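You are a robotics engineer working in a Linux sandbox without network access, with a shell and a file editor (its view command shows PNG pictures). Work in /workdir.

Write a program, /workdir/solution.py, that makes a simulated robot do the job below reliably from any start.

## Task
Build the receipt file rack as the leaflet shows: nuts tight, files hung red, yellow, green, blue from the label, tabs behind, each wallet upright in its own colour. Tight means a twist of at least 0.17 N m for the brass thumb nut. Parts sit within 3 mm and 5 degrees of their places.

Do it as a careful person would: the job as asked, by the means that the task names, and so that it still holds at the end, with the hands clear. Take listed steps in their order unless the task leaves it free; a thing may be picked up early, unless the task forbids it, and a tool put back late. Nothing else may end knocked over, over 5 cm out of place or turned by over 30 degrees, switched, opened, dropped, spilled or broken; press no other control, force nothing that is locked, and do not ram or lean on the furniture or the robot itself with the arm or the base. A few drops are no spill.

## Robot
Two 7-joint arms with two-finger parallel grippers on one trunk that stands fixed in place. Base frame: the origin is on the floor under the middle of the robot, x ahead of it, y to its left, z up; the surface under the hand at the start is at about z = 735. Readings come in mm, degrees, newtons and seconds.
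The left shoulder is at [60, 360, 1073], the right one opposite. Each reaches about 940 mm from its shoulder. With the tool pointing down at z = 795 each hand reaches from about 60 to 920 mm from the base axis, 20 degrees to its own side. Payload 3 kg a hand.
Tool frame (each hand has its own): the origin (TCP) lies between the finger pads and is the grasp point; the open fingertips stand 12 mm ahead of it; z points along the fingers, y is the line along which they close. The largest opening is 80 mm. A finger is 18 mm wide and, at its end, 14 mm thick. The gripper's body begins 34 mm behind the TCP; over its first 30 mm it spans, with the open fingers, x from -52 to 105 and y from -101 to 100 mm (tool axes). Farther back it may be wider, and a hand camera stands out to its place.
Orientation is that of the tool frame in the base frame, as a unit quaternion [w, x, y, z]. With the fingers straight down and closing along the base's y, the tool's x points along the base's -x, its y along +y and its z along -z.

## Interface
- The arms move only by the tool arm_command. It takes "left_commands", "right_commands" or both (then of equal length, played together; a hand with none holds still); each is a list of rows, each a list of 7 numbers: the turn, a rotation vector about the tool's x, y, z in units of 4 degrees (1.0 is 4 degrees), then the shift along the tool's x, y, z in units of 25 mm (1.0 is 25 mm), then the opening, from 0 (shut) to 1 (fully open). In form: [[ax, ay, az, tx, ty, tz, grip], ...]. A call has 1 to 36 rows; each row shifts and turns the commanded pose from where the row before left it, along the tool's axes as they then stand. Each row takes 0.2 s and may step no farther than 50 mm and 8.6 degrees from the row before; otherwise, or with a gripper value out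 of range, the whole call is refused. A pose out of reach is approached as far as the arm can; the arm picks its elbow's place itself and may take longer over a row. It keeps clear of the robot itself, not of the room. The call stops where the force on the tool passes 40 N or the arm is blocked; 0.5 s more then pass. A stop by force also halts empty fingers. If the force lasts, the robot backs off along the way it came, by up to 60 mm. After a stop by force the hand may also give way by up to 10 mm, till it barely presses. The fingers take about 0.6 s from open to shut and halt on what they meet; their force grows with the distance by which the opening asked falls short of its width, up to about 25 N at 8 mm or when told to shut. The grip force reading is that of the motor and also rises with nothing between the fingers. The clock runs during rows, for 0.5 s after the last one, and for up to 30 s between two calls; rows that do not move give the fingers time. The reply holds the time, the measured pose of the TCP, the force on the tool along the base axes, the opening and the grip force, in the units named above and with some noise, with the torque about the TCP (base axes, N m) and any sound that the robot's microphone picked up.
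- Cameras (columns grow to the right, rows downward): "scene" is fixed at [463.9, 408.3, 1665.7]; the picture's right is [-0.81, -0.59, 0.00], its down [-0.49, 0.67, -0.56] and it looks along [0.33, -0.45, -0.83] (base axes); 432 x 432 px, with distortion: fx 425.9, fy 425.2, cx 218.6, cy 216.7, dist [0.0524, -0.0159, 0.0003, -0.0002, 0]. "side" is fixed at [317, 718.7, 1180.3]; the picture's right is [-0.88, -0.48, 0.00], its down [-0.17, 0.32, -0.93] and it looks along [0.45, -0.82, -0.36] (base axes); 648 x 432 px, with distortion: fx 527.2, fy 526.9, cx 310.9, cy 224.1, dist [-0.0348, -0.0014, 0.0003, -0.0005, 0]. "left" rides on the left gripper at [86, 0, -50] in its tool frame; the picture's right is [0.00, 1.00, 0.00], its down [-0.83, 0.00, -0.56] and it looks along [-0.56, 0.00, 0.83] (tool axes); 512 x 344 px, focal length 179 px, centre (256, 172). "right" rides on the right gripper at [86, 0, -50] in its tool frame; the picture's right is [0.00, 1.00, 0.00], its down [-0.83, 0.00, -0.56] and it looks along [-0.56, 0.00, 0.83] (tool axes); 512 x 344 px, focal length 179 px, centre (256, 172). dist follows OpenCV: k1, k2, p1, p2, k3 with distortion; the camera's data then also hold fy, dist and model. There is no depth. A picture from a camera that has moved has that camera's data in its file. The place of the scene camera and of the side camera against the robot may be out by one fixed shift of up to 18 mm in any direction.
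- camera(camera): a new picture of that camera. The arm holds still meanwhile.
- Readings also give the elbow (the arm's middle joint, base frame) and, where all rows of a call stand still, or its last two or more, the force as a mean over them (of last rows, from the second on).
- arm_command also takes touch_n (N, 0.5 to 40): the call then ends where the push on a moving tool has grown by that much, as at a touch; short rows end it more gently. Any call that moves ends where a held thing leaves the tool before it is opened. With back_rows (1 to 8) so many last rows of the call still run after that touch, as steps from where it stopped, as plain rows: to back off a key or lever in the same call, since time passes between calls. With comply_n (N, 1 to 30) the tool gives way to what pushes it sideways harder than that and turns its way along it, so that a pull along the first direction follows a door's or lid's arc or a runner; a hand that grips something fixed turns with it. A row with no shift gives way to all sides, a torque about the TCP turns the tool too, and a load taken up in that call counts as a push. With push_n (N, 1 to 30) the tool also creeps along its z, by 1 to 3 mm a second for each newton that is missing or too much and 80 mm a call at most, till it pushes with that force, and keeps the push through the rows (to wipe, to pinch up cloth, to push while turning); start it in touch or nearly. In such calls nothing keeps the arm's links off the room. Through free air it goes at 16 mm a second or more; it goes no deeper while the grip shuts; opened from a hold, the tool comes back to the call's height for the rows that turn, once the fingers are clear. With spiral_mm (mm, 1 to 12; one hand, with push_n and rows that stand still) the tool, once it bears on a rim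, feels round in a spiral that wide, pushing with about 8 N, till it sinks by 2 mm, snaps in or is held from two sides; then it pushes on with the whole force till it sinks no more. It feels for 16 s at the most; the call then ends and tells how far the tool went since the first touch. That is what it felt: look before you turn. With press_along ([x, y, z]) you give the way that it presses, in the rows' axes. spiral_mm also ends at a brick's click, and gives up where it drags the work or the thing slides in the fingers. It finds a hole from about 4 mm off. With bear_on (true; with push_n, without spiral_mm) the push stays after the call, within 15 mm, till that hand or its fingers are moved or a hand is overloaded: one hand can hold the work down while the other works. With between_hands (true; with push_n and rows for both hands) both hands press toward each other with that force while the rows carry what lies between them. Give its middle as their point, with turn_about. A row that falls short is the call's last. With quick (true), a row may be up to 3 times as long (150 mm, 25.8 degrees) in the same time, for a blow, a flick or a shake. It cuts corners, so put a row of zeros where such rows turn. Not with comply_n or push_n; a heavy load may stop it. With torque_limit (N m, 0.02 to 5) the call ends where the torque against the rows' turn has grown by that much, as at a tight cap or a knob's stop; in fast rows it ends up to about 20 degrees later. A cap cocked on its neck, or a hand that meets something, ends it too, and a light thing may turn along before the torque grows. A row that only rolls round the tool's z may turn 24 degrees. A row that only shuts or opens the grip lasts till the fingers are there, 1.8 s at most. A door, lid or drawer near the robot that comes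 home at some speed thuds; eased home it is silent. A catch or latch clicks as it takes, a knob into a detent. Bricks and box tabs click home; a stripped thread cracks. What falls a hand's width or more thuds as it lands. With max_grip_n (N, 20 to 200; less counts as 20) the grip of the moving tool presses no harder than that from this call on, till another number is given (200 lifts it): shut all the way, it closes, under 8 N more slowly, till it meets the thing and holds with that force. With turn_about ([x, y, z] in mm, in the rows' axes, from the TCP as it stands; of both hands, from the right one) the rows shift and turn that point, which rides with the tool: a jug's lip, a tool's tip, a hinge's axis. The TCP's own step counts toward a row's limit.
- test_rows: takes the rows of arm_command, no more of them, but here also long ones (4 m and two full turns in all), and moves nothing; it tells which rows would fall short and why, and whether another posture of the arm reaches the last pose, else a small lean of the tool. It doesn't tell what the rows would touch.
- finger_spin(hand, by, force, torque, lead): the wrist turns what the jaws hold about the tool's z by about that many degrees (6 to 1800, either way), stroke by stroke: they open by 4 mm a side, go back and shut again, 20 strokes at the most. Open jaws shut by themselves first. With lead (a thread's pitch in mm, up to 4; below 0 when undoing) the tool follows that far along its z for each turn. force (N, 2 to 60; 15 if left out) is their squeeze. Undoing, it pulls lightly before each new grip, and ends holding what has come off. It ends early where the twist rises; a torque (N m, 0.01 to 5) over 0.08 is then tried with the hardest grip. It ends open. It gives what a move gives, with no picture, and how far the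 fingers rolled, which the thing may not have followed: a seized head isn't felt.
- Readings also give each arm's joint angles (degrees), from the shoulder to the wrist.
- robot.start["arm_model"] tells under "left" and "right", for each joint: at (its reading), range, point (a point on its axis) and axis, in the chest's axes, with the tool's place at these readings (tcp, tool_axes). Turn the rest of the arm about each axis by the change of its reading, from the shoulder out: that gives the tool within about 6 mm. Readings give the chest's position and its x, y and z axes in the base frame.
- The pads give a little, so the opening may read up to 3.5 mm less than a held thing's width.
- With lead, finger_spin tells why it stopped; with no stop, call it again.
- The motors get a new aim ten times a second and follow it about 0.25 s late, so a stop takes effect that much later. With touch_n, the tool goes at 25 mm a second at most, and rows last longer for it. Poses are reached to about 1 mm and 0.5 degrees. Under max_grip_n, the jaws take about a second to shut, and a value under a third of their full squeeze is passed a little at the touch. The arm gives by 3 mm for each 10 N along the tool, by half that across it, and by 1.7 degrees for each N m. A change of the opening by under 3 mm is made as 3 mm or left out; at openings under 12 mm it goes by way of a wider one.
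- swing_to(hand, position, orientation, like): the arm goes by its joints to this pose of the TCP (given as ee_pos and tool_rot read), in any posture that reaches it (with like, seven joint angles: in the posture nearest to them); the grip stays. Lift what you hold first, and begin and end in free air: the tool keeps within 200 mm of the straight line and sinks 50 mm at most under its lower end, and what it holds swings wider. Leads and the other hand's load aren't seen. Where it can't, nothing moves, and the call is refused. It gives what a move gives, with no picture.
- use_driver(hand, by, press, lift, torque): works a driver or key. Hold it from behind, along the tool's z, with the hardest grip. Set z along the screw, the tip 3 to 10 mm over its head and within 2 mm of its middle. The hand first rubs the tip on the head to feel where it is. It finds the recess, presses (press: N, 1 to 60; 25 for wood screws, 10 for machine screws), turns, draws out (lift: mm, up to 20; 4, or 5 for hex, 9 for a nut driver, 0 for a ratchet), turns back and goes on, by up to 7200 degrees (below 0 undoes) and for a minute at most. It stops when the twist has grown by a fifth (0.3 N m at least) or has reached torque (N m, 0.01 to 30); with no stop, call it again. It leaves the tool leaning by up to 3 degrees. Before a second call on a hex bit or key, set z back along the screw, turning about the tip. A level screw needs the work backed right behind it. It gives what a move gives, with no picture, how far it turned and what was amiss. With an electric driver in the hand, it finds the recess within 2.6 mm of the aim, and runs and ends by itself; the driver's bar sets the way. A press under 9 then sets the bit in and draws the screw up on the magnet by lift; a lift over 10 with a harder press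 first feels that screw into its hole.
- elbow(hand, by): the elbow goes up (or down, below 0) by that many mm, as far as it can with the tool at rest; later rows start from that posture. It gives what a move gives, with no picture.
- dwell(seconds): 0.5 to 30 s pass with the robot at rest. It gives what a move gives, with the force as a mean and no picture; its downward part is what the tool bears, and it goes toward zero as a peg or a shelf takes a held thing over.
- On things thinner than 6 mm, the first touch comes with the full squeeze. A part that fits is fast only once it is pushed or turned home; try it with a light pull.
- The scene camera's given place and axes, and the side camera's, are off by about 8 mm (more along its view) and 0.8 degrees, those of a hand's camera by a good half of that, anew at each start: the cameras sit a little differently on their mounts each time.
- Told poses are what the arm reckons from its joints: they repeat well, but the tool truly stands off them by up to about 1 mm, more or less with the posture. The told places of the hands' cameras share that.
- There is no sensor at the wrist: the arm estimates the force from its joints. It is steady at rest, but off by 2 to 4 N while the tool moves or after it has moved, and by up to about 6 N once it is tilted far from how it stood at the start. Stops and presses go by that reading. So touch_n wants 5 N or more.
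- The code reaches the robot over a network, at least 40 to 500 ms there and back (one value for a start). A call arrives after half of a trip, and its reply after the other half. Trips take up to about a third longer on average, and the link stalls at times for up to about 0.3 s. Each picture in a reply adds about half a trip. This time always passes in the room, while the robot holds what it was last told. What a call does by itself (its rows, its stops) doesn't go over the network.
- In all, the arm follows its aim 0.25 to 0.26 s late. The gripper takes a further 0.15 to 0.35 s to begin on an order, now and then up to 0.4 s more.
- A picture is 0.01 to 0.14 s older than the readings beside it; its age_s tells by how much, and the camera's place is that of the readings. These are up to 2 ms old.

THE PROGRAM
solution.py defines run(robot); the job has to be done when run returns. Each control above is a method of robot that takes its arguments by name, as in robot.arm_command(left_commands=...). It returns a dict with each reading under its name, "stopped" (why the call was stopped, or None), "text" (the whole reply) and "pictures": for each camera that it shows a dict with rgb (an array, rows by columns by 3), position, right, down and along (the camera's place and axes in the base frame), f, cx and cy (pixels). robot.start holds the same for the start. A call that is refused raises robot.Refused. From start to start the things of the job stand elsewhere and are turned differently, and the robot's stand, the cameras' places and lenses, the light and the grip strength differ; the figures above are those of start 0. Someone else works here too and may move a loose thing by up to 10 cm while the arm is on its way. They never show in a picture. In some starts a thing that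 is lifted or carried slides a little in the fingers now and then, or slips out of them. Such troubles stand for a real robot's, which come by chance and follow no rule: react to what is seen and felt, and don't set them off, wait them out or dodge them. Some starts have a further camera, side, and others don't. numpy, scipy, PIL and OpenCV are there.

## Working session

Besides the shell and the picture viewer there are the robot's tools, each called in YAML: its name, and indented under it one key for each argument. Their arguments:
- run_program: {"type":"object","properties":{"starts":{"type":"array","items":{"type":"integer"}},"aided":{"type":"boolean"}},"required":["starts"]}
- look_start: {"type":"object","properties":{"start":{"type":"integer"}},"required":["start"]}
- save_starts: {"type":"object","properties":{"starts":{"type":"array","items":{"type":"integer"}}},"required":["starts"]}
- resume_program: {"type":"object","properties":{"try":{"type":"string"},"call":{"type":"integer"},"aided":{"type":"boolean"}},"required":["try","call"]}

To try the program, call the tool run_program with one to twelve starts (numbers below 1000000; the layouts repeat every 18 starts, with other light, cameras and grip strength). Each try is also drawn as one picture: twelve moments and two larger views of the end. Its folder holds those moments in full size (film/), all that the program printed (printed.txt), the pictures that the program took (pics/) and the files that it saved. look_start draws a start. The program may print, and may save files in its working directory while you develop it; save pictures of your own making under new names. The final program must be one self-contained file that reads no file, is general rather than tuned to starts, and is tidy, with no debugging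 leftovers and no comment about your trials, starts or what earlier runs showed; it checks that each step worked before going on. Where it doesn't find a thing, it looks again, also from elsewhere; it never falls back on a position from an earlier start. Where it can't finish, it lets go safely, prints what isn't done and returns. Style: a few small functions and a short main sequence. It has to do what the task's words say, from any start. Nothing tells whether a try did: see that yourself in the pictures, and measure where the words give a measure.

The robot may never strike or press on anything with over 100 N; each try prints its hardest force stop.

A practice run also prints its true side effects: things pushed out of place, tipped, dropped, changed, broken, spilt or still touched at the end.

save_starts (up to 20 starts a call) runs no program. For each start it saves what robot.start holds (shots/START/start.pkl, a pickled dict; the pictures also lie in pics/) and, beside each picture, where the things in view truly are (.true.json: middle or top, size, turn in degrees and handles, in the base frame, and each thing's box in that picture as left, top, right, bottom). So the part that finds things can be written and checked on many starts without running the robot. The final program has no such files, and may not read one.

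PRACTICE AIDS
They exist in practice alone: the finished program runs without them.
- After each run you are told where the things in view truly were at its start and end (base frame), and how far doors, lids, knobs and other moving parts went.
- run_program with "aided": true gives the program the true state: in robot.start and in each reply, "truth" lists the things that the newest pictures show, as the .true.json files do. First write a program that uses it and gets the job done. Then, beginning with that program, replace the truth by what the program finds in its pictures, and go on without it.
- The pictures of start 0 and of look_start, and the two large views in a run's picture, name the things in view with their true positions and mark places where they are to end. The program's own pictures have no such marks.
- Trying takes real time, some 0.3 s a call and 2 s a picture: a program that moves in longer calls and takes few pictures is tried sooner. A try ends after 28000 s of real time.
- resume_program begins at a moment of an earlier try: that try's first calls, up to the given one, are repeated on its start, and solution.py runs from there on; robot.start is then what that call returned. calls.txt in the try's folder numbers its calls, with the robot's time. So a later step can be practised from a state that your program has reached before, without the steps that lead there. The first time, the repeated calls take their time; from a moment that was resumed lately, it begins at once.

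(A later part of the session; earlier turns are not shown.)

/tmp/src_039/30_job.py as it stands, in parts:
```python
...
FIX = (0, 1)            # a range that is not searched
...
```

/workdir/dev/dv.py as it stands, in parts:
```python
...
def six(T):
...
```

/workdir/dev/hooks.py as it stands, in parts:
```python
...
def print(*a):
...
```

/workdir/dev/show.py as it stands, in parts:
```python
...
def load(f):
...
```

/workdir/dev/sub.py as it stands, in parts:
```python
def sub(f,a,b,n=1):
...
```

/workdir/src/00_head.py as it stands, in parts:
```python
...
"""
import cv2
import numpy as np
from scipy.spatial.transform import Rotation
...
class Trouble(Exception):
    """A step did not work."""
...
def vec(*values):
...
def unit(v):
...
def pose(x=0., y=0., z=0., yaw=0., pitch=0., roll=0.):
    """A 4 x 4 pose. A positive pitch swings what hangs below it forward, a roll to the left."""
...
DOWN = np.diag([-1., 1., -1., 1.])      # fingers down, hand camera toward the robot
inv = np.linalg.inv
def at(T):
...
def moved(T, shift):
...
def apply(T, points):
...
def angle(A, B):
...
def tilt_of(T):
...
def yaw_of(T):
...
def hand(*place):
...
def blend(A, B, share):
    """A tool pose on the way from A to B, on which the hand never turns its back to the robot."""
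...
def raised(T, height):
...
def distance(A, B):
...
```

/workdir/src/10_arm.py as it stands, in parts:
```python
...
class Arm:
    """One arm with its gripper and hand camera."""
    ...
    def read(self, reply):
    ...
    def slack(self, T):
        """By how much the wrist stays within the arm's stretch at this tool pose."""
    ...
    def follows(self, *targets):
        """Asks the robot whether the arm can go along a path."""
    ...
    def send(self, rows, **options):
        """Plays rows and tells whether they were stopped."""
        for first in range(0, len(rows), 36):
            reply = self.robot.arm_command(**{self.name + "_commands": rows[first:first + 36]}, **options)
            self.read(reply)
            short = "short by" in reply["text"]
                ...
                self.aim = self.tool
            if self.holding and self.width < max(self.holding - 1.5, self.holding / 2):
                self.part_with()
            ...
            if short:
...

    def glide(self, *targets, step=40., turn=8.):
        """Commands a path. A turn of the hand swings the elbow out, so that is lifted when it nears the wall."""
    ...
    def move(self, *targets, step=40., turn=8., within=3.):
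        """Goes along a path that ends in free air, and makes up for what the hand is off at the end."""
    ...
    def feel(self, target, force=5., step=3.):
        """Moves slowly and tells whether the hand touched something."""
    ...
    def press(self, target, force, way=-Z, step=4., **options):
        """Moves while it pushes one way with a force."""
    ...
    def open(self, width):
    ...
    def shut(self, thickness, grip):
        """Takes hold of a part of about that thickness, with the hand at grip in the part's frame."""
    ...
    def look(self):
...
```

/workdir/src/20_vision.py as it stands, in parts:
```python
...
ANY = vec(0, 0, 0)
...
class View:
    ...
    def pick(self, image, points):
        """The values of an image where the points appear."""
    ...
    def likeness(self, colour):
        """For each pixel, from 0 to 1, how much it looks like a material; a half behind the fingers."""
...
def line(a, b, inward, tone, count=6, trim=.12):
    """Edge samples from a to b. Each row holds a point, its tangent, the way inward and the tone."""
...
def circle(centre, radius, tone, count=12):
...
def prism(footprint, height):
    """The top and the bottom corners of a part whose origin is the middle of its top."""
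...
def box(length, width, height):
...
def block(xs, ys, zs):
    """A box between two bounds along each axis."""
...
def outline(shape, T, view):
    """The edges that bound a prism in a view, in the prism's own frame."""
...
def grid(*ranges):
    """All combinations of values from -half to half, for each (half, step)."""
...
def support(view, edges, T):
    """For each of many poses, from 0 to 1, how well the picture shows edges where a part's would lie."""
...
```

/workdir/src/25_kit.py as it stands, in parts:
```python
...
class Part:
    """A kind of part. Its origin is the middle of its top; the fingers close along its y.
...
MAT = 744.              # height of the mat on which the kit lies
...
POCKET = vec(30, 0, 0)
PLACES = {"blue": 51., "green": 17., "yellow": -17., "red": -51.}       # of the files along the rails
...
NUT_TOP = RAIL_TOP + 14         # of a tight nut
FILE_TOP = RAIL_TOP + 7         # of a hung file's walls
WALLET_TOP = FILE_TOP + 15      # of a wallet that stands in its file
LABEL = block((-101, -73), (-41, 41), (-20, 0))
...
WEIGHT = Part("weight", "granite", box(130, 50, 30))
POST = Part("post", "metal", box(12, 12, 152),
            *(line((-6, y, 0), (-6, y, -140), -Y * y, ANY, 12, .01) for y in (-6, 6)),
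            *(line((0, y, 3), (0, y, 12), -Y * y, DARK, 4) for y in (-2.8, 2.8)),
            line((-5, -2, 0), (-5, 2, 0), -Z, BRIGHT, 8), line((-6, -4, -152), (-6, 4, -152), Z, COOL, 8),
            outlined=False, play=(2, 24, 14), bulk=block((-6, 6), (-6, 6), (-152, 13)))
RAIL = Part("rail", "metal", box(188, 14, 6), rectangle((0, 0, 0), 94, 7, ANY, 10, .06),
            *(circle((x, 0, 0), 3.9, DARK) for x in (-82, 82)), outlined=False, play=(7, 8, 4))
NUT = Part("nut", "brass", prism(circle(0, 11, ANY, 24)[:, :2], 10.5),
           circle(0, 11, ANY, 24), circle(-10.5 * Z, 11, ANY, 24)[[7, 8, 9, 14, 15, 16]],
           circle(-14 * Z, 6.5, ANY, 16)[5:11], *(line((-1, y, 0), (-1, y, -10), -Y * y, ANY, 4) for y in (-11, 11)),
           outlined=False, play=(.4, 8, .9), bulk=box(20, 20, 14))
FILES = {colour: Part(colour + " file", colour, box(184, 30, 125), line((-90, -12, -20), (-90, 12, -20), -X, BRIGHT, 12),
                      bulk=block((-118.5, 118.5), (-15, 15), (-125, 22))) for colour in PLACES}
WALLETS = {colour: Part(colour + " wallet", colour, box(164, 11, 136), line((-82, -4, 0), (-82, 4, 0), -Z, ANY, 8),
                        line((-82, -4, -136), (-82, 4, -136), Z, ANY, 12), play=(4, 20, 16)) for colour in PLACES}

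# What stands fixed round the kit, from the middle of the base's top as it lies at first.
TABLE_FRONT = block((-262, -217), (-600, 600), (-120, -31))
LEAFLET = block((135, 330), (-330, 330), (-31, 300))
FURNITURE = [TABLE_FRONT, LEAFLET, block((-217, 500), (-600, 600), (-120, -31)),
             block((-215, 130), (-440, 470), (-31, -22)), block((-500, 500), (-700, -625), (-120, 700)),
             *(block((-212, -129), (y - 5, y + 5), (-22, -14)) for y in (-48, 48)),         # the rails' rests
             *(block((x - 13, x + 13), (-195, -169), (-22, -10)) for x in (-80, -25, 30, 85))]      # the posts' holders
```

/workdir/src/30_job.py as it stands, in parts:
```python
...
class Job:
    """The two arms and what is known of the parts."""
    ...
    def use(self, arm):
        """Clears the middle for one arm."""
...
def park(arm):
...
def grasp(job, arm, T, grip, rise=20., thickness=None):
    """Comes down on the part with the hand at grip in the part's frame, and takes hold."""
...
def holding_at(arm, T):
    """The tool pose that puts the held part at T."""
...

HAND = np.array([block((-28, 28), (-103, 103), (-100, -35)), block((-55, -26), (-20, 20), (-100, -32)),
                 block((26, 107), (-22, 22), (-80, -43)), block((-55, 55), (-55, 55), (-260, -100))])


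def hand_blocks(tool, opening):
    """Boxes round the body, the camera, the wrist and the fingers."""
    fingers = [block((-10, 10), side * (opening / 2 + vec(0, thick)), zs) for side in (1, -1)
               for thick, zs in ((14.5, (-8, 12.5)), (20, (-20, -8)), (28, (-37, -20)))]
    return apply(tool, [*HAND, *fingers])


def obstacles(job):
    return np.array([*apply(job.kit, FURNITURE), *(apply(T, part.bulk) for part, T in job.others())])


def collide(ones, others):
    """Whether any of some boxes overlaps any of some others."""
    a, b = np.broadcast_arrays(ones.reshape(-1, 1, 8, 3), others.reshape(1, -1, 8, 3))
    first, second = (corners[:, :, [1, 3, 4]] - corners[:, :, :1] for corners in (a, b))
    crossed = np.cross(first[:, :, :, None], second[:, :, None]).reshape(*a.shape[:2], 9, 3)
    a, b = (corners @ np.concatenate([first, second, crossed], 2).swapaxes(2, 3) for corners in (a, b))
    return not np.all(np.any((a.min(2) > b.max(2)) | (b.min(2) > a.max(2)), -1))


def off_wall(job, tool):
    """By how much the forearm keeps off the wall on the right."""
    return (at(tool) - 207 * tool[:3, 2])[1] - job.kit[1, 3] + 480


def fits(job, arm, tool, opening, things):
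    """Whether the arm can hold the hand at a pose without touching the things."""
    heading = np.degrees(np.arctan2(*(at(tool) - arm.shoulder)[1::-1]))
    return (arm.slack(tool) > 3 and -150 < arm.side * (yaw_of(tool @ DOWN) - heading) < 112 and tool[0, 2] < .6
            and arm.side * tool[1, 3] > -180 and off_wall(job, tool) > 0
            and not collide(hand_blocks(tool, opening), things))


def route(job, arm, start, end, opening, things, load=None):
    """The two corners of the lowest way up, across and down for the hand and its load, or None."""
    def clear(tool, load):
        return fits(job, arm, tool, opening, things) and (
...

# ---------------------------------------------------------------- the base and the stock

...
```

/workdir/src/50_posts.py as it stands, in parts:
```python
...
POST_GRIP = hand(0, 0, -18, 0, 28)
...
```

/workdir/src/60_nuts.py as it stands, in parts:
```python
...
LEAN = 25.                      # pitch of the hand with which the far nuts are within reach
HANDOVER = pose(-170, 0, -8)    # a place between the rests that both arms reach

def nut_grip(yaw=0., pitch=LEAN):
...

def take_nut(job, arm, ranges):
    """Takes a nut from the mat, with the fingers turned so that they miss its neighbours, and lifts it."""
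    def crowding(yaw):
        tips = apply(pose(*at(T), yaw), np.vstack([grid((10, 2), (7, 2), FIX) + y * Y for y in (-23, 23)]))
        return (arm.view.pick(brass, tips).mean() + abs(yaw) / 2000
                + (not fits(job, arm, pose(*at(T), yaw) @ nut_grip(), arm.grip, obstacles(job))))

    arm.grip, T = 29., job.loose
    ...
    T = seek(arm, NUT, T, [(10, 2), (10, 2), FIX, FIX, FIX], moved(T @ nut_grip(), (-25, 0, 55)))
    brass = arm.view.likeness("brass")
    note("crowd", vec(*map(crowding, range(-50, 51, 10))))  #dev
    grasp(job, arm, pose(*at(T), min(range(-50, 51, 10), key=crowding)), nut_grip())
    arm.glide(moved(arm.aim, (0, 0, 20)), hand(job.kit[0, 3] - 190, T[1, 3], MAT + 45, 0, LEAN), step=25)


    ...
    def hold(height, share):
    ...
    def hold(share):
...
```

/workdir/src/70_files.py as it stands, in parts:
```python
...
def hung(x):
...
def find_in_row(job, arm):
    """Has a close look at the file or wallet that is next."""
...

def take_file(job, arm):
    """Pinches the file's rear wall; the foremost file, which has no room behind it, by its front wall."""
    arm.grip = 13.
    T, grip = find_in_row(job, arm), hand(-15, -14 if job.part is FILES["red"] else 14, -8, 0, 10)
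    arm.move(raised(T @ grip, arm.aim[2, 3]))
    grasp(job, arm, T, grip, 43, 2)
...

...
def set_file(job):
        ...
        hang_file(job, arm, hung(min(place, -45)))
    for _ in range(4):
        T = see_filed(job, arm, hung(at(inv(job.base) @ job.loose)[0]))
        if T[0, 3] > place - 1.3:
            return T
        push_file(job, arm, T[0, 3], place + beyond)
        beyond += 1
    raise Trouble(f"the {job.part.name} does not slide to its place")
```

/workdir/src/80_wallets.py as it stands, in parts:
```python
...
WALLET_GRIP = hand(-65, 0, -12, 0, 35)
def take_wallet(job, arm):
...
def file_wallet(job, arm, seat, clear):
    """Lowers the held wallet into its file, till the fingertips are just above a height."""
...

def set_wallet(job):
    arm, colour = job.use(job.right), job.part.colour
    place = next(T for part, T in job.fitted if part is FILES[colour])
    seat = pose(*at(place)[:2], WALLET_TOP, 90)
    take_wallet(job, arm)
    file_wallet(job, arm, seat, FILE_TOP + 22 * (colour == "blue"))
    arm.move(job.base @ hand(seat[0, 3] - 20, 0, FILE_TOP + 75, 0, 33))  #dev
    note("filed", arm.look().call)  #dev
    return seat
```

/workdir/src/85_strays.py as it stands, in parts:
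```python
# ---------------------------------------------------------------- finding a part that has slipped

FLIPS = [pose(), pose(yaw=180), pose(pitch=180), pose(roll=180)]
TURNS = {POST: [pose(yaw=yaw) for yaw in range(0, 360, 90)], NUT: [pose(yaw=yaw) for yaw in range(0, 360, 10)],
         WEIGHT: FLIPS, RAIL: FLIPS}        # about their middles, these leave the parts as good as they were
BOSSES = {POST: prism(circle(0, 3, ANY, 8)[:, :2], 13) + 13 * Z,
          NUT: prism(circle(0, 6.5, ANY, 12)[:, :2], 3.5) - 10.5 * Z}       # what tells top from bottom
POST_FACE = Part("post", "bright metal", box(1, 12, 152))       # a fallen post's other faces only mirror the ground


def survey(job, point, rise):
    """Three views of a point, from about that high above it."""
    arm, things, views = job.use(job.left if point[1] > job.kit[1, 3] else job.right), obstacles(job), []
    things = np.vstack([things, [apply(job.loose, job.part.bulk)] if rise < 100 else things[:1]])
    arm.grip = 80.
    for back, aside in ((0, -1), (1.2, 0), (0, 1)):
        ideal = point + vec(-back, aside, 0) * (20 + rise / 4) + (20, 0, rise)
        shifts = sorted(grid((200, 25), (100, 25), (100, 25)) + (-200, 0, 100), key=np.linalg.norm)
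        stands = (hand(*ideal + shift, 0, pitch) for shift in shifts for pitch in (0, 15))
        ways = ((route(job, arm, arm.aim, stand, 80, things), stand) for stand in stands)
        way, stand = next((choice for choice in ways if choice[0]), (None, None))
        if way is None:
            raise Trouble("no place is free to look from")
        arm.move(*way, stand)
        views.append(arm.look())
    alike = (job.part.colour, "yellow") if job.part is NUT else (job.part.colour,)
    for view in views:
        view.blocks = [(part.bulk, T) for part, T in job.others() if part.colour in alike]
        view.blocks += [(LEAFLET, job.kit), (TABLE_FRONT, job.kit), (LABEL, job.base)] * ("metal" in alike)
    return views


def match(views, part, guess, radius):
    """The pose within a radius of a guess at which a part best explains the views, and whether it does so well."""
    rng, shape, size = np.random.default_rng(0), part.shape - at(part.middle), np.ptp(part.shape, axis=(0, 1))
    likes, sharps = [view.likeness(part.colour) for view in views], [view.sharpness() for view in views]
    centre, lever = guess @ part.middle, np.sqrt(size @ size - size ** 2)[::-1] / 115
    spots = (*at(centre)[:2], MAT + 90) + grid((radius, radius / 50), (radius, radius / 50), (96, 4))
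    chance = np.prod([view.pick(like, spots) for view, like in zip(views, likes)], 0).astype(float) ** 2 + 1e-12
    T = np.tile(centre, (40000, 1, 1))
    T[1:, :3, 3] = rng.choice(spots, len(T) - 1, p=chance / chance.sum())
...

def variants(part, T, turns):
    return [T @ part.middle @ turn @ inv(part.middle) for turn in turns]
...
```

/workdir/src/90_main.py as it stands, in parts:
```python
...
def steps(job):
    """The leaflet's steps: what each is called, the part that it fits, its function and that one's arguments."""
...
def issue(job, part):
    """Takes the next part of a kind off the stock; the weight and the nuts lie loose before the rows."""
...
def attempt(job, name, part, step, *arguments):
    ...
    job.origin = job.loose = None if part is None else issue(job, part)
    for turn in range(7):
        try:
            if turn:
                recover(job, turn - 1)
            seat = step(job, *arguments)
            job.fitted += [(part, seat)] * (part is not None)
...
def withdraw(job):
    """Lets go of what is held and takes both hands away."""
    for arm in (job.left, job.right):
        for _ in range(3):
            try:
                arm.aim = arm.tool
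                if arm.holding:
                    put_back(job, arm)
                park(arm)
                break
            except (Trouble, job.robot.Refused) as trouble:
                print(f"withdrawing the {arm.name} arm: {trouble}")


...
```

View /workdir/v/a.png

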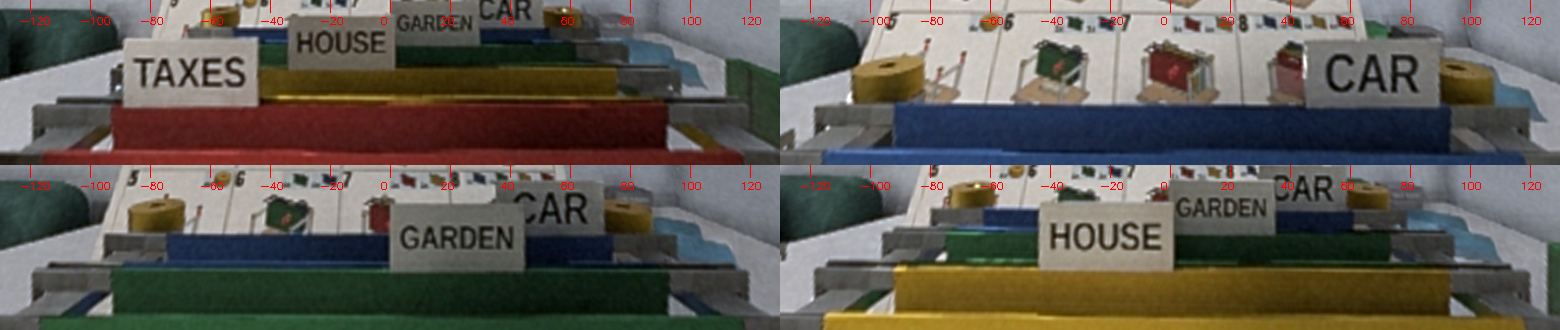

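```bash
cd /workdir && cp -r src dev/src_042 && python3 - <<'E'
exec(open('dev/sub.py').read())
s=open('src/30_job.py').read()
a=s.index('HAND = np.array('); b=s.index('# ---------------------------------------------------------------- the base and the stock')
s=s[:a]+'''HAND = np.array([block((-28, 28), (-103, 103), (-100, -35)), block((-55, -26), (-20, 20), (-100, -32)),
                 block((26, 107), (-22, 22), (-80, -43)), block((-55, 55), (-55, 55), (-260, -100))])


def swollen(boxes, margin):
    return boxes + margin * np.sign(boxes - boxes.mean((-3, -2), keepdims=True))


@lru_cache(None)
def hand_blocks(opening, margin):
    """Boxes round the body, the camera, the wrist and the fingers."""
    fingers = [block((-10, 10), side * (opening / 2 + vec(0, thick)), zs) for side in (1, -1)
               for thick, zs in ((14.5, (-8, 12.5)), (20, (-20, -8)), (28, (-37, -20)))]
    return swollen(np.array([*HAND, *fingers]), margin)


def obstacles(job):
    return np.array([*apply(job.kit, FURNITURE), *(apply(T, part.bulk) for part, T in job.others())])


def collide(ones, others):
    """Whether any of some boxes overlaps any of some others."""
    ones, others = ones.reshape(-1, 8, 3), others.reshape(-1, 8, 3)
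    i, j = np.nonzero(np.all((ones.min(1)[:, None] < others.max(1)) & (ones.max(1)[:, None] > others.min(1)), -1))
    if len(i) == 0:
        return False
    first, second = (corners[:, [1, 3, 4]] - corners[:, :1] for corners in (ones[i], others[j]))
    axes = np.concatenate([first, second, np.cross(first[:, :, None], second[:, None]).reshape(-1, 9, 3)], 1)
    a, b = ones[i] @ axes.swapaxes(1, 2), others[j] @ axes.swapaxes(1, 2)
    return not np.all(np.any((a.min(1) > b.max(1)) | (b.min(1) > a.max(1)), -1))


def off_wall(job, tool):
    """By how much the forearm keeps off the wall on the right."""
    return (at(tool) - 207 * tool[:3, 2])[1] - job.kit[1, 3] + 480


def fits(job, arm, tool, opening, things, margin=0):
    """Whether the arm can hold the hand at a pose without touching the things. The wrist hardly bends upward."""
    out = unit((at(tool) - arm.shoulder) * (1, 1, 0))
    turned = arm.side * (yaw_of(tool @ DOWN) - np.degrees(np.arctan2(out[1], out[0])))
    ahead, aside = out @ tool[:3, 2], out[0] * tool[1, 2] - out[1] * tool[0, 2]
    return (arm.slack(tool) > 3 and -150 < turned < 112 and (ahead < .6 or abs(aside) > .45)
            and arm.side * tool[1, 3] > -180 and off_wall(job, tool) > 0
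            and not collide(apply(tool, hand_blocks(opening, margin)), things))


def passable(job, arm, start, end, opening, things, margin=0, load=None):
    """Whether the hand, and what it holds, can go straight from one pose to another."""
    count = int(2 + distance(start, end) / 12 + angle(start, end) / 6)
    for share in sorted(np.linspace(0, 1, count), key=lambda share: -abs(share - .5)):
        tool = blend(start, end, share)
        if not fits(job, arm, tool, opening, things, margin) or (
                load is not None and collide(apply(tool @ load, swollen(job.part.bulk, margin)), things)):
            return False
    return True


def route(job, arm, start, end, opening, things, load=None):
    """The two corners of the lowest way up, across and down for the hand and its load, or None."""
    for height in np.arange(min(start[2, 3], end[2, 3]), 1130, 25):
        up, down = (raised(T, max(height, T[2, 3] + 22)) for T in (start, end))
        if not passable(job, arm, end, down, opening, things) or (
                load is not None and not passable(job, arm, moved(start, (0, 0, 4)), up, opening, things)):
            return None
        if passable(job, arm, up, down, opening, things, 9, load):
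            return up, down


'''+s[b:]
open('src/30_job.py','w').write(s)
sub('src/00_head.py','import cv2\n','from functools import lru_cache\n\nimport cv2\n')
sub('src/10_arm.py','self.width < max(self.holding - 1.5, self.holding / 2)','self.width < self.holding / 3')
sub('src/25_kit.py','''             *(block((x - 13, x + 13), (-195, -169), (-22, -10)) for x in (-80, -25, 30, 85))]      # the posts' holders''',
'''             *(block((x - 13, x + 13), (-195, -169), (-22, -10)) for x in (-80, -25, 30, 85)),      # the posts' holders
             *(block((-20, 40), (y - 12, y + 12), (-22, -10)) for y in (-245, -297, -349, -401))]   # and the wallets\'''')
sub('src/25_kit.py','''line((-82, -4, -136), (-82, 4, -136), Z, ANY, 12), play=(4, 20, 16)) for colour in PLACES}''',
'''line((-82, -4, -136), (-82, 4, -136), Z, ANY, 12), play=(4, 20, 16))
           for colour in ("green", "red", "blue", "yellow")}''')
sub('src/60_nuts.py','HANDOVER = pose(-170, 0, -8)','HANDOVER = pose(-190, 0, -8)')
sub('src/60_nuts.py','''def take_nut(job, arm, ranges):
    """Takes a nut from the mat, with the fingers turned so that they miss its neighbours, and lifts it."""
    def crowding(yaw):
        tips = apply(pose(*at(T), yaw), np.vstack([grid((10, 2), (7, 2), FIX) + y * Y for y in (-23, 23)]))
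        return (arm.view.pick(brass, tips).mean() + abs(yaw) / 2000
                + (not fits(job, arm, pose(*at(T), yaw) @ nut_grip(), arm.grip, obstacles(job))))
''','''def free_turns(job, arm, T):
    """The turns of an upright nut in which the usual grip has room."""
    turns, things = [pose(*at(T), yaw) for yaw in range(-50, 51, 10)], obstacles(job)
    return [T for T in turns if fits(job, arm, moved(T @ nut_grip(), (0, 0, 2)), 29, things)]


def take_nut(job, arm, ranges):
    """Takes a nut from the mat, with the fingers turned so that they miss its neighbours, and lifts it."""
    def crowding(T):
        tips = apply(T, np.vstack([grid((10, 2), (7, 2), FIX) + y * Y for y in (-23, 23)]))
        return arm.view.pick(brass, tips).mean() + abs(yaw_of(T)) / 2000
''')
sub('src/60_nuts.py','''    brass = arm.view.likeness("brass")
    note("crowd", vec(*map(crowding, range(-50, 51, 10))))  #dev
    grasp(job, arm, pose(*at(T), min(range(-50, 51, 10), key=crowding)), nut_grip())
''','''    job.loose, brass, turns = T, arm.view.likeness("brass"), free_turns(job, arm, T)
    if not turns:
        raise Trouble("the nut lies where the fingers have no room")
    grasp(job, arm, min(turns, key=crowding), nut_grip())
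''')
sub('src/70_files.py','''def take_file(job, arm):
    """Pinches the file's rear wall; the foremost file, which has no room behind it, by its front wall."""
    arm.grip = 13.
    T, grip = find_in_row(job, arm), hand(-15, -14 if job.part is FILES["red"] else 14, -8, 0, 10)
''','''def file_grip(part):
    """A file is pinched by its rear wall; the foremost one, which will have no room behind it, by its front wall."""
    return hand(-15, -14 if part is FILES["red"] else 14, -8, 0, 10)


def take_file(job, arm):
    arm.grip = 13.
    T, grip = find_in_row(job, arm), file_grip(job.part)
''')
sub('src/80_wallets.py','''def set_wallet(job):
    arm, colour = job.use(job.right), job.part.colour
    place = next(T for part, T in job.fitted if part is FILES[colour])
    seat = pose(*at(place)[:2], WALLET_TOP, 90)
    take_wallet(job, arm)
    file_wallet(job, arm, seat, FILE_TOP + 22 * (colour == "blue"))
    arm.move(job.base @ hand(seat[0, 3] - 20, 0, FILE_TOP + 75, 0, 33))  #dev
    note("filed", arm.look().call)  #dev
    return seat
''','''def is_filed(job, arm, seat):
    """Whether the wallet's top edge shows above its file."""
    arm.move(raised(arm.aim, 985), job.base @ hand(seat[0, 3] - 20, 0, FILE_TOP + 75, 0, 33))
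    view = arm.look()
    like = view.likeness(job.part.colour)
    shown = max(view.pick(like, apply(job.base @ seat, grid((75, 5), FIX, FIX) + y * Y)).mean() for y in (-3, 0, 3))
    note("filed", view.call, shown)  #dev
    return shown > .55


def set_wallet(job):
    arm, colour = job.use(job.right), job.part.colour
    place = next(T for part, T in job.fitted if part is FILES[colour])
    seat = pose(*at(place)[:2], WALLET_TOP, 90)
    if job.loose is job.origin or not is_filed(job, arm, seat):
        take_wallet(job, arm)
        file_wallet(job, arm, seat, FILE_TOP + 22 * (colour == "blue"))
        if not is_filed(job, arm, seat):
            raise Trouble(f"the {job.part.name} does not stand in its file")
    return seat
''')
s=open('src/85_strays.py').read()
a=s.index('def match('); b=s.index('def variants(')
match=s[a:b]
new='''# ---------------------------------------------------------------- finding a part that has slipped

FLIPS = [pose(), pose(yaw=180), pose(pitch=180), pose(roll=180)]
FLATS = [*FILES.values(), *WALLETS.values()]

# Turns about its middle that leave a part as good as it was.
TURNS = {WEIGHT: FLIPS, RAIL: FLIPS, **dict.fromkeys((POST, NUT), [pose(yaw=yaw) for yaw in range(0, 360, 15)]),
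         **dict.fromkeys(FILES.values(), FLIPS[:1]), **dict.fromkeys(WALLETS.values(), FLIPS[:2])}

# What tells a part's top from its bottom: the stud, the collar, the tab and the label.
BOSSES = {POST: prism(circle(0, 3, ANY, 8)[:, :2], 13) + 13 * Z,
          NUT: prism(circle(0, 6.5, ANY, 12)[:, :2], 3.5) - 10.5 * Z,
          **{FILES[colour]: box(44.5, 2, 22) + (1.31 * place, 14, 22) for colour, place in PLACES.items()},
          **dict.fromkeys(WALLETS.values(), box(53, 11, 12) - 5 * Z)}
POST_FACE = Part("post", "bright metal", box(1, 12, 152))       # a fallen post's other faces only mirror the ground


def look_from(job, arm, ideal, things):
    """A view from the free place that is nearest to an ideal one."""
    for shift in sorted(grid((200, 25), (100, 25), (100, 25)) + (-200, 0, 100), key=np.linalg.norm):
        for stand in (hand(*ideal + shift, 0, pitch) for pitch in (0, 15)):
            way = fits(job, arm, stand, 80, things, 12) and route(job, arm, arm.aim, stand, 80, things)
            if way:
                arm.move(*way, stand)
                return arm.look()
    raise Trouble("no place is free to look from")


def survey(job, point, rise, *more):
    """Three views of a point from about that high above it, with known parts of a like colour masked."""
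    arm, things = job.use(job.left if point[1] > job.kit[1, 3] else job.right), np.array([*obstacles(job), *more])
    arm.grip = 80.
    views = [look_from(job, arm, point + vec(-back, aside, 0) * (20 + rise / 4) + (20, 0, rise), things)
             for back, aside in ((0, -1), (1.2, 0), (0, 1))]
    alike = (job.part.colour, "yellow") if job.part is NUT else (job.part.colour,)
    for view in views:
        view.blocks = [(part.bulk, T) for part, T in job.others() if part.colour in alike]
        view.blocks += [(LEAFLET, job.kit), (TABLE_FRONT, job.kit), (LABEL, job.base)] * ("metal" in alike)
    return views


'''+match+'''def middle_of(job):
    return at(job.loose @ job.part.middle)


def variants(part, T, turns):
    return [T @ part.middle @ turn @ inv(part.middle) for turn in turns]


def face_up(T):
    """The pose of a fallen post, rolled about its length till its x points up."""
    return T @ pose(yaw=np.degrees(np.arctan2(T[2, 1], T[2, 0])))


def hunt(job, aside):
    """Finds the part in work, however it lies, about where it was last or aside from there."""
    def unlikely(T):
        moves = np.linalg.norm((apply(T, part.shape[1]) - apply(job.loose, part.shape[1]))[:, :2], axis=1).mean()
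        if part not in BOSSES:
            return moves
        return moves - 2000 * np.mean([support(view, outline(BOSSES[part], T, view), T[None]) for view in views[:3]])

    part, views = job.part, survey(job, vec(*middle_of(job)[:2], MAT + 30) + aside, 250)
    T, found = match(views, part, moved(job.loose, aside), 200)
    if found and part in (POST, NUT):
        views = survey(job, at(T @ part.middle), 70, apply(T, part.bulk)) + views
        if part is POST and abs(T[2, 2]) < .65:
            T, found = match(views, POST_FACE, face_up(T) @ pose(6), 50)
            T = face_up(T) @ pose(-6)
        else:
            T, found = match(views, part, T, 25)
    if found:
        note("flips", vec(*map(unlikely, variants(part, T, FLIPS))))  #dev
        T = min(variants(part, T, FLIPS), key=unlikely)
        job.loose = min(variants(part, T, TURNS[part]), key=lambda T: angle(T, job.origin))
        note("hunted", part.name, six(job.loose), tilt_of(job.loose))  #dev
    return found


# ---------------------------------------------------------------- putting a part that has slipped to rights

BENCH = pose(-188, -270, -22)       # a free place on the mat

# Where a part may be pinched.
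HANDLES = {WEIGHT: [(x, 0, -6) for x in (0, -25, 25)], RAIL: [(x, 0, 0) for x in range(-60, 61, 30)],
           POST: [(0, 0, z) for z in range(-12, -150, -32)], NUT: [(0, 0, 0), (0, 0, -5)],
           **{part: [corner * (x, 0, z) - (8 * x, 0, 8 + 16 * z) for corner in [vec(*np.abs(part.shape[1, 0]))]
                     for x, z in ((0, 0), (-.5, 0), (.5, 0), *((x, z) for x in (-1, 1) for z in (0, -.3, -.6, -1)))]
              for part in FLATS}}


def resting(part, place, *turn):
    """The pose of a part that is turned in some way and rests with its middle above a place."""
    T = pose(0, 0, 0, *turn) @ inv(part.middle)
    return place @ moved(T, (0, 0, -apply(T, part.bulk)[..., 2].min()))


def homes(job):
    """Where the part in work can be taken on from, and then the stages on the way there."""
    part, front = job.part, job.kit @ pose(-185, 0, -14)
    if part is WEIGHT:
        return [resting(part, job.kit @ BENCH @ pose(23))]
    if part is RAIL:
        return [resting(part, front @ pose(-5), 90)]
    if part is POST:
        return [resting(part, place, yaw, 90) for place in (job.kit @ BENCH, job.base @ pose(-55)) for yaw in (90, -90)]
    if part is NUT:
        return [resting(part, job.kit @ HANDOVER @ pose(z=-14), 0, pitch)
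                for pitch in (0, 20, -20, 35, -35, 90, -90, 112, -112, 180)]
    places = job.kit @ pose(-185, 290 if part in FILES.values() else -290, -22), front
    return [resting(part, place, yaw, pitch) for pitch in ((0,) if part in FILES.values() else (0, 90, -90))
            for place in places for yaw in (-70, 70, -90, 90)]


def ready(job):
    """Whether the usual steps can go on from where the part in work is."""
    part, T, things, (x, y, z) = job.part, job.loose, obstacles(job), at(inv(job.kit) @ job.loose)
    if tilt_of(T) > (12 if part is NUT else 4):
        return False
    if part is WEIGHT:
        return abs(z - 8) < 3 and x < -80 and y < -150 or distance(T, job.base @ pose(*POCKET + (0, 0, 14))) < 3
    if part is POST:
        return any(fits(job, arm, T @ POST_GRIP, 40, things) for arm in (job.left, job.right))
    if part is RAIL:
        return abs(z + 8) < 3 and abs(y) < 25 and abs(abs(yaw_of(T)) - 90) < 10
    if part is NUT:
        return x < -140 and y > -30 and len(free_turns(job, job.left, T)) > 1 or z > NUT_TOP - 4
    if abs(y) < 20 and z > FILE_TOP - 4:
        return True
    return (fits(job, job.left, T @ file_grip(part), 13, things) if part in FILES.values()
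            else fits(job, job.right, T @ WALLET_GRIP, 28, things))


def put_down(arm, way, end):
    arm.move(*way, moved(end, (0, 0, 22)), step=25, turn=6)
    arm.feel(moved(end, (0, 0, -8)), 5, 2)
    arm.open(arm.width + 14)
    arm.glide(arm.aim @ pose(z=-35))


def put_back(job, arm):
    """Gets rid of the held part: at a home if there is a way, and else on what lies below."""
    stands = [resting(POST, place, yaw) for place in (job.kit @ BENCH, job.base @ pose(-40)) for yaw in (0, -90, 90)]
    for home in stands if job.part is POST else homes(job):
        end = holding_at(arm, home)
        way = route(job, arm, arm.aim, end, round(arm.width), obstacles(job), arm.load)
        if way and arm.follows(*way, end):
            return put_down(arm, way, end)
    try:
        arm.feel(moved(arm.aim, (0, 0, MAT - arm.aim[2, 3])))
    finally:
        arm.open(arm.width + 14)


def grips(job, home):
    """The ways to take the part and put it at a home, easiest first: the part's pose and the hand's in its frame."""
    part, choices = job.part, []
    leans = [pose(0, 0, 0, yaw, pitch) for yaw in (0, 180) for pitch in range(-180, 180, 15 if part in FLATS else 5)]
    most = (120, 76) if part in FLATS else (46, 46)
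    for lean in (lean for lean in leans if tilt_of(home @ lean) < most[1]):
        for T in (T for T in variants(part, job.loose, TURNS[part]) if tilt_of(T @ lean) < most[0]):
            ends = T @ lean, home @ lean
            cost = sum(map(tilt_of, ends)) + sum(abs(yaw_of(end)) for end in ends) / 10 + 90 * abs(T[2, 1])
            choices += [(cost + np.linalg.norm(handle - at(part.middle)) / 6 + 2 * back, T,
                         moved(lean, handle) @ DOWN @ pose(z=-back)) for handle in HANDLES[part] for back in (0, 4, 8, 12)]
    return [choice[1:] for choice in sorted(choices, key=lambda choice: choice[0])]


def pinch(job, arm, way, T, grip):
    """Comes along the fingers to a part that lies anyhow, and takes hold."""
    arm.grip = job.part.thickness + 12
    arm.move(*way, T @ grip @ pose(z=-35), within=1.5)
    if arm.feel(T @ grip, 6, 3) and distance(arm.aim, T @ grip) > 3:
        raise Trouble(f"the fingers came down on the {job.part.name}")
    arm.shut(job.part.thickness, inv(T) @ arm.aim)


def room_for(job, arm, T, grip, things):
    """Whether the open hand has room to come along the fingers to a grip."""
    own = apply(T, job.part.shape if job.part in FLATS else job.part.bulk)
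    return all(fits(job, arm, T @ grip @ pose(z=z), job.part.thickness + 12, np.array([*things, own]))
               for z in (0, -18, -35))


def transfer(job):
    """Takes the part as it lies and puts it down at the first home to which one grip leads; tells whether any did."""
    part, things, opening = job.part, obstacles(job), job.part.thickness + 12
    for home in homes(job):
        if any(distance(T, home) < 30 and angle(T, home) < 20 for T in variants(part, job.loose, TURNS[part])):
            break
        for T, grip in grips(job, home):
            for arm in (job.right, job.left):
                start, end = T @ grip, home @ grip
                if not (fits(job, arm, end, opening, things) and room_for(job, arm, T, grip, things)):
                    continue
                carry = route(job, arm, start, end, opening, things, inv(grip))
                way = carry and route(job, arm, arm.aim, start @ pose(z=-35), opening,
                                      np.array([*things, apply(T, part.shape)]))
                if way and arm.follows(*way, start, *carry, end):
                    note("transfer", arm.name, six(start @ DOWN), six(end @ DOWN), at(grip), carry[0][2, 3])  #dev
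                    pinch(job, arm, way, T, grip)
                    put_down(arm, carry, holding_at(arm, home))
                    return True
    return False


def slideways(job, things):
    """The shifts by which the part can be slid: first those that leave room for a grip, then those toward the robot."""
    def cost(shift):
        room = sum(any(room_for(job, arm, moved(T, shift), grip, things) for arm in (job.left, job.right))
                   for T, grip in tried)
        return np.linalg.norm(shift) / 2 + max(x + shift[0], -170) - 100 * min(room, 4)

    part, shifts, (x, y, _) = job.part, [], apply(inv(job.kit), middle_of(job))
    body = apply(job.loose, swollen(part.shape if part is not NUT else part.bulk, -2))
    underside = body[..., 2].max() - np.ptp(part.shape, axis=(0, 1)).min() + 5
    fences = np.array([thing for thing in things if thing[..., 2].max() > underside and not collide(body, thing)])
    for way in (pose(yaw=yaw)[:3, 0] for yaw in range(0, 360, 15)):
        for shift in np.outer(range(20, 330, 15), way):
            if collide(body + shift, fences) or x + shift[0] < (-222 if part in FLATS else -190) or abs(y + shift[1]) > 400:
                break
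            shifts.append(shift)
    choices = [choice for home in homes(job)[::2] for choice in grips(job, home)]
    tried = choices[::len(choices) // 150 + 1]
    return sorted(shifts, key=cost)


def touches(job):
    """Poses in which the shut fingertips touch the part's upper face, the handiest first."""
    T, half = job.loose @ job.part.middle, np.ptp(job.part.shape, axis=(0, 1)) / 2
    up = np.eye(3)[np.argmax(np.abs(T[2, :3]))]
    spots = np.unique(grid(*3 * [(1, .5)]) * (half - 12).clip(0) * (1 - up), axis=0) + up * half * np.sign(T[2, :3])
    tools = [hand(*point, *turn) @ pose(z=-12.5) for point in apply(T, spots)
             for turn in grid((90, 45), (20, 20), (20, 20))]
    return sorted(tools, key=lambda tool: tilt_of(tool @ DOWN) + abs(yaw_of(tool)) / 10
                  + np.linalg.norm(at(tool) - at(T) - .3 * half.max() * X) / 2)


def slide(job):
    """Slides the part under the shut fingertips to where it is easier to take."""
    things = obstacles(job)
    starts = [(arm, tool) for tool in touches(job) for arm in (job.right, job.left)
              if fits(job, arm, moved(tool, (0, 0, 8)), 0, things, 4)]
    for shift in slideways(job, things) if starts else ():
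        for arm, tool in starts[::len(starts) // 60 + 1]:
            above, end = moved(tool, (0, 0, 25)), moved(tool, shift)
            way = (end[0, 3] > job.kit[0, 3] - 205
                   and passable(job, arm, moved(tool, (0, 0, 8)), moved(end, (0, 0, 8)), 0, things, 4)
                   and route(job, arm, arm.aim, above, 0, np.array([*things, apply(job.loose, job.part.shape)])))
            if way and arm.follows(*way, tool, end):
                note("slide", arm.name, six(tool @ DOWN), shift)  #dev
                arm.grip = 0.
                arm.move(*way, above, within=1.5)
                arm.feel(moved(tool, (0, 0, -12)), 5, 2)
                arm.press(arm.aim, 7)
                job.loose = moved(job.loose, shift)
                arm.press(moved(arm.aim, shift), 7)
                return arm.glide(moved(arm.aim, (0, 0, 30)))
    raise Trouble(f"the {job.part.name} lies where the hands cannot get at it")


def on_bench(job):
    """Whether the post lies across the mat, with room for the hand at its top."""
    x, y, z = apply(inv(job.kit @ BENCH), middle_of(job))
    return -24 < x < 9 and abs(y) < 70 and z < 10 and abs(job.loose[1, 2]) > .99


def erect_post(job, arm):
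    """Takes the lying post near its top with the hand leaning one way, and stands it up by leaning the other way."""
    T, grip = face_up(job.loose) @ pose(yaw=180), hand(0, 0, -22, 0, 60) @ pose(z=-11.5)
    pinch(job, arm, [raised(T @ grip, 1000)], T, grip)
    end = holding_at(arm, resting(POST, job.kit @ BENCH @ pose(0, 30), -90))
    put_down(arm, (raised(arm.aim, MAT + 175), raised(end, MAT + 175)), end)


def free_hands(job):
    """Lets go of what is held and takes both hands away."""
    for arm in (job.left, job.right):
        arm.aim = arm.tool
        if arm.holding:
            put_back(job, arm)
        arm.open(min(80, arm.width + 8))
        park(arm)


def recover(job, aside):
    """Finds the part in work and makes it ready for the usual steps."""
    for _ in range(8):
        found = hunt(job, aside)
        if ready(job) and (found or not aside.any()):
            job.loose = pose(*at(job.loose), yaw_of(job.loose))
            return
        if not found:
            raise Trouble(f"the {job.part.name} is nowhere in sight")
        for arm in (job.left, job.right):
            park(arm)
        if job.part is POST and on_bench(job):
            erect_post(job, job.right)
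        elif not transfer(job):
            slide(job)
        aside = 0 * aside
    raise Trouble(f"the {job.part.name} cannot be put to rights")


'''
open('src/85_strays.py','w').write(new)
sub('src/90_main.py','''    for turn in range(7):
        try:
            if turn:
                recover(job, turn - 1)
''','''    for turn, aside in enumerate((0, 0, 0, -160, 0, 160, 0, -380, 0)):
        try:
            if turn:
                free_hands(job)
            if turn and part is not None:
                recover(job, aside * Y)
''')
sub('src/90_main.py','''    """Lets go of what is held and takes both hands away."""
    for arm in (job.left, job.right):
        for _ in range(3):
            try:
                arm.aim = arm.tool
                if arm.holding:
                    put_back(job, arm)
                park(arm)
                break
            except (Trouble, job.robot.Refused) as trouble:
                print(f"withdrawing the {arm.name} arm: {trouble}")
''','''    for _ in range(4):
        try:
            return free_hands(job)
        except (Trouble, job.robot.Refused) as trouble:
            print(f"taking the hands away: {trouble}")
''')
E
cat > dev/fake.py <<'E'
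exec(open('/workdir/dev/env.py').read())
import time,warnings; warnings.simplefilter('ignore')
class FR:
    Refused=RuntimeError; last={'time_s':0}
    start=pickle.load(open('/workdir/shots/0/start.pkl','rb'))
def _send(self,rows,**o):
    self.tool=self.aim; return False
Arm.send=_send; Arm.follows=lambda s,*t:True; Arm.swing=lambda s,T:setattr(s,"aim",T); Job.elbow_room=lambda j,a:999
def _shut(self,t,g): self.holding,self.load,self.width=t,inv(g),t
Arm.shut=_shut
ROW=('green','red','blue','yellow')
def fake(yb=14,nposts=0,rails=0,part=POST):
    job=Job(FR()); job.kit=pose(800,yb,766); job.base=pose(772,yb,766)
    if part in FLATS or part is NUT: nposts,rails=4,2
    if part is RAIL: nposts=4
    job.stock=[*((POST, job.kit @ pose(x, -182, 130)) for x in (-80, -25, 30, 85)[nposts+(part is POST):]),*((RAIL, job.kit @ pose(x, 0, -8, 90)) for x in (-190, -143)[rails+(part is RAIL):])]
    job.stock+=[(FILES[c],job.kit@pose(-5,207+66*i,103)) for i,c in enumerate(ROW)]
    job.stock+=[(WALLETS[c],job.kit@pose(10,-245-52*i,114)) for i,c in enumerate(ROW)]
    job.fitted=[(WEIGHT,pose(30,0,14,90))]*(part is not WEIGHT)+[(POST,pose(*s+(0,0,136))) for s in (FAR_LEFT,NEAR_LEFT,NEAR_RIGHT,FAR_RIGHT)[:nposts]]+[(RAIL,pose(0,y,142)) for y in (-106,106)[:rails]]
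    job.part=part; job.origin=job.kit
    if part in FLATS:
        for p in FLATS:
            job.origin=issue(job,p)
            if p is part: break
            job.fitted.append((p,hung(PLACES[p.colour]) if p in FILES.values() else pose(PLACES[p.colour],0,WALLET_TOP,90)))
    for a in (job.left,job.right): a.aim=a.tool=hand(480,a.side*350,1040)
    return job
def mid(job,x,y,level,*turn): return resting(job.part,pose(x,job.kit[1,3]+y,level),*turn)
def go(job,T,n=5):
    if not isinstance(T,np.ndarray): T=mid(job,*T)
    job.loose=T; t0=time.time(); print('--',job.part.name,(six(T@job.part.middle)-np.r_[0,job.kit[1,3],0,0,0,0]).round(),len(job.fitted),'yb',job.kit[1,3])
    for _ in range(n):
        for a in (job.left,job.right): a.aim=a.tool=hand(480,a.side*350,1040)
        job.loose=min(variants(job.part,job.loose,TURNS[job.part]),key=lambda T:angle(T,job.origin))
        if ready(job): print('   ready',round(time.time()-t0,1)); return
        try:
            if job.part is POST and on_bench(job): erect_post(job,job.right); print('   erect'); job.loose=moved(job.loose,(0,0,8))
            elif transfer(job):
                job.loose=moved(job.loose,(0,0,8))
                if job.part is NUT:
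                    t=tilt_of(job.loose); job.loose=resting(NUT,job.kit@HANDOVER@pose(z=-14),0,0 if t<60 else 90 if t<150 else 180)
            else:
                slide(job); m=middle_of(job)
                if m[0]<660 and tilt_of(job.loose)>60 and job.part is not NUT: job.loose=moved(job.loose,(0,0,744-apply(job.loose,job.part.bulk)[...,2].min()))
        except Trouble as e: print('   X',e,round(time.time()-t0,1)); return
    print('   X loops')
def note(*a):
    if a[0]=='transfer': print('   T',a[1],a[2].round(),a[3].round(),a[4].round(),round(a[5]))
    if a[0]=='slide': print('   S',a[1],a[2].round(),a[3].round())
E
cat > /tmp/t.py <<'E'
exec(open('/workdir/dev/fake.py').read())
print(np.array(HANDLES[WALLETS['red']]).tolist())
go(fake(-36,part=WALLETS['red']),(771,-228,756,-3,0,-90))
go(fake(14,part=WALLETS['yellow']),(800,-470,744,5,0,90))
go(fake(14,part=WALLETS['green']),(775,-265,744,0,0,20))
go(fake(14,part=WALLETS['green']),(805,-265,744,0,0,20))
go(fake(14,part=WALLETS['green']),(650,-300,744,90,0,90))
go(fake(14,part=FILES['red']),(790,300,744,0,0,90))
go(fake(14,part=FILES['blue']),(795,325,744,0,0,-15))
E
python3 /tmp/t.py
```

```text
[[0.0, 0.0, -8.0], [-37.0, 0.0, -8.0], [37.0, 0.0, -8.0], [-74.0, 0.0, -8.0], [-74.0, 0.0, -44.0], [-74.0, 0.0, -80.0], [-74.0, 0.0, -128.0], [74.0, 0.0, -8.0], [74.0, 0.0, -44.0], [74.0, 0.0, -80.0], [74.0, 0.0, -128.0]]
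-- red wallet [ 771. -228.  762.   -3.   -0.  -90.] 12 yb -36.0
   S right [ 806. -266.  780.    0.   -0.    0.] [-155.    0.    0.]
   S right [ 651. -266.  768.    0.   -0.    0.] [-10.  17.   0.]
   T right [ 522. -215.  750.   72.   -0.  -90.] [ 586. -246.  839.  -70.   75.   -0.] [-86.   0. -41.] 924
   ready 26.4
-- yellow wallet [ 800. -470.  750.    5.   -0.   90.] 14 yb 14.0
   X the yellow wallet lies where the hands cannot get at it 9.6
-- green wallet [ 775. -265.  810.    0.   -0.   20.] 11 yb 14.0
   T right [ 701. -272.  866.   -5.   14.   21.] [ 590. -206.  872.  -70.   15.    0.] [-74.   0.  -8.] 1041
   ready 0.2
-- green wallet [ 805. -265.  810.    0.   -0.   20.] 11 yb 14.0
   X the green wallet lies where the hands cannot get at it 7.4
-- green wallet [ 650. -300.  750.   90.   -0.   90.] 11 yb 14.0
   S right [ 674. -290.  766.    0.   20.   20.] [-70. 121.   0.]
   T right [ 520. -239.  750.  -45.   -0.   90.] [594. -42. 908.  70.  45.   0.] [ -74.    0. -128.] 924
   T right [623.  38. 912.  70. -15.  -0.] [ 588. -203.  837.  -70.   75.   -0.] [-78.   0. -43.] 1087
   ready 25.6
-- red file [790. 300. 759.   0.  -0.  90.] 10 yb 14.0
   S left [830. 314. 786.   0.  -0.   0.] [-185.    0.    0.]
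   T left [521. 260. 759. -30.  -0.  90.] [586. 225. 861.  70.  30.   0.] [-84.   0.  -8.] 909
   ready 10.1
-- blue file [795. 325. 808.   0.  -0. -15.] 7 yb 14.0
   S left [835. 358. 880.   0.  -0.   0.] [-170.    0.    0.]
   T left [625. 353. 861.   0.  -0. -15.] [615. 304. 861. -70.  -0.   0.] [ 0.  0. -8.] 1036
   ready 3.3
```

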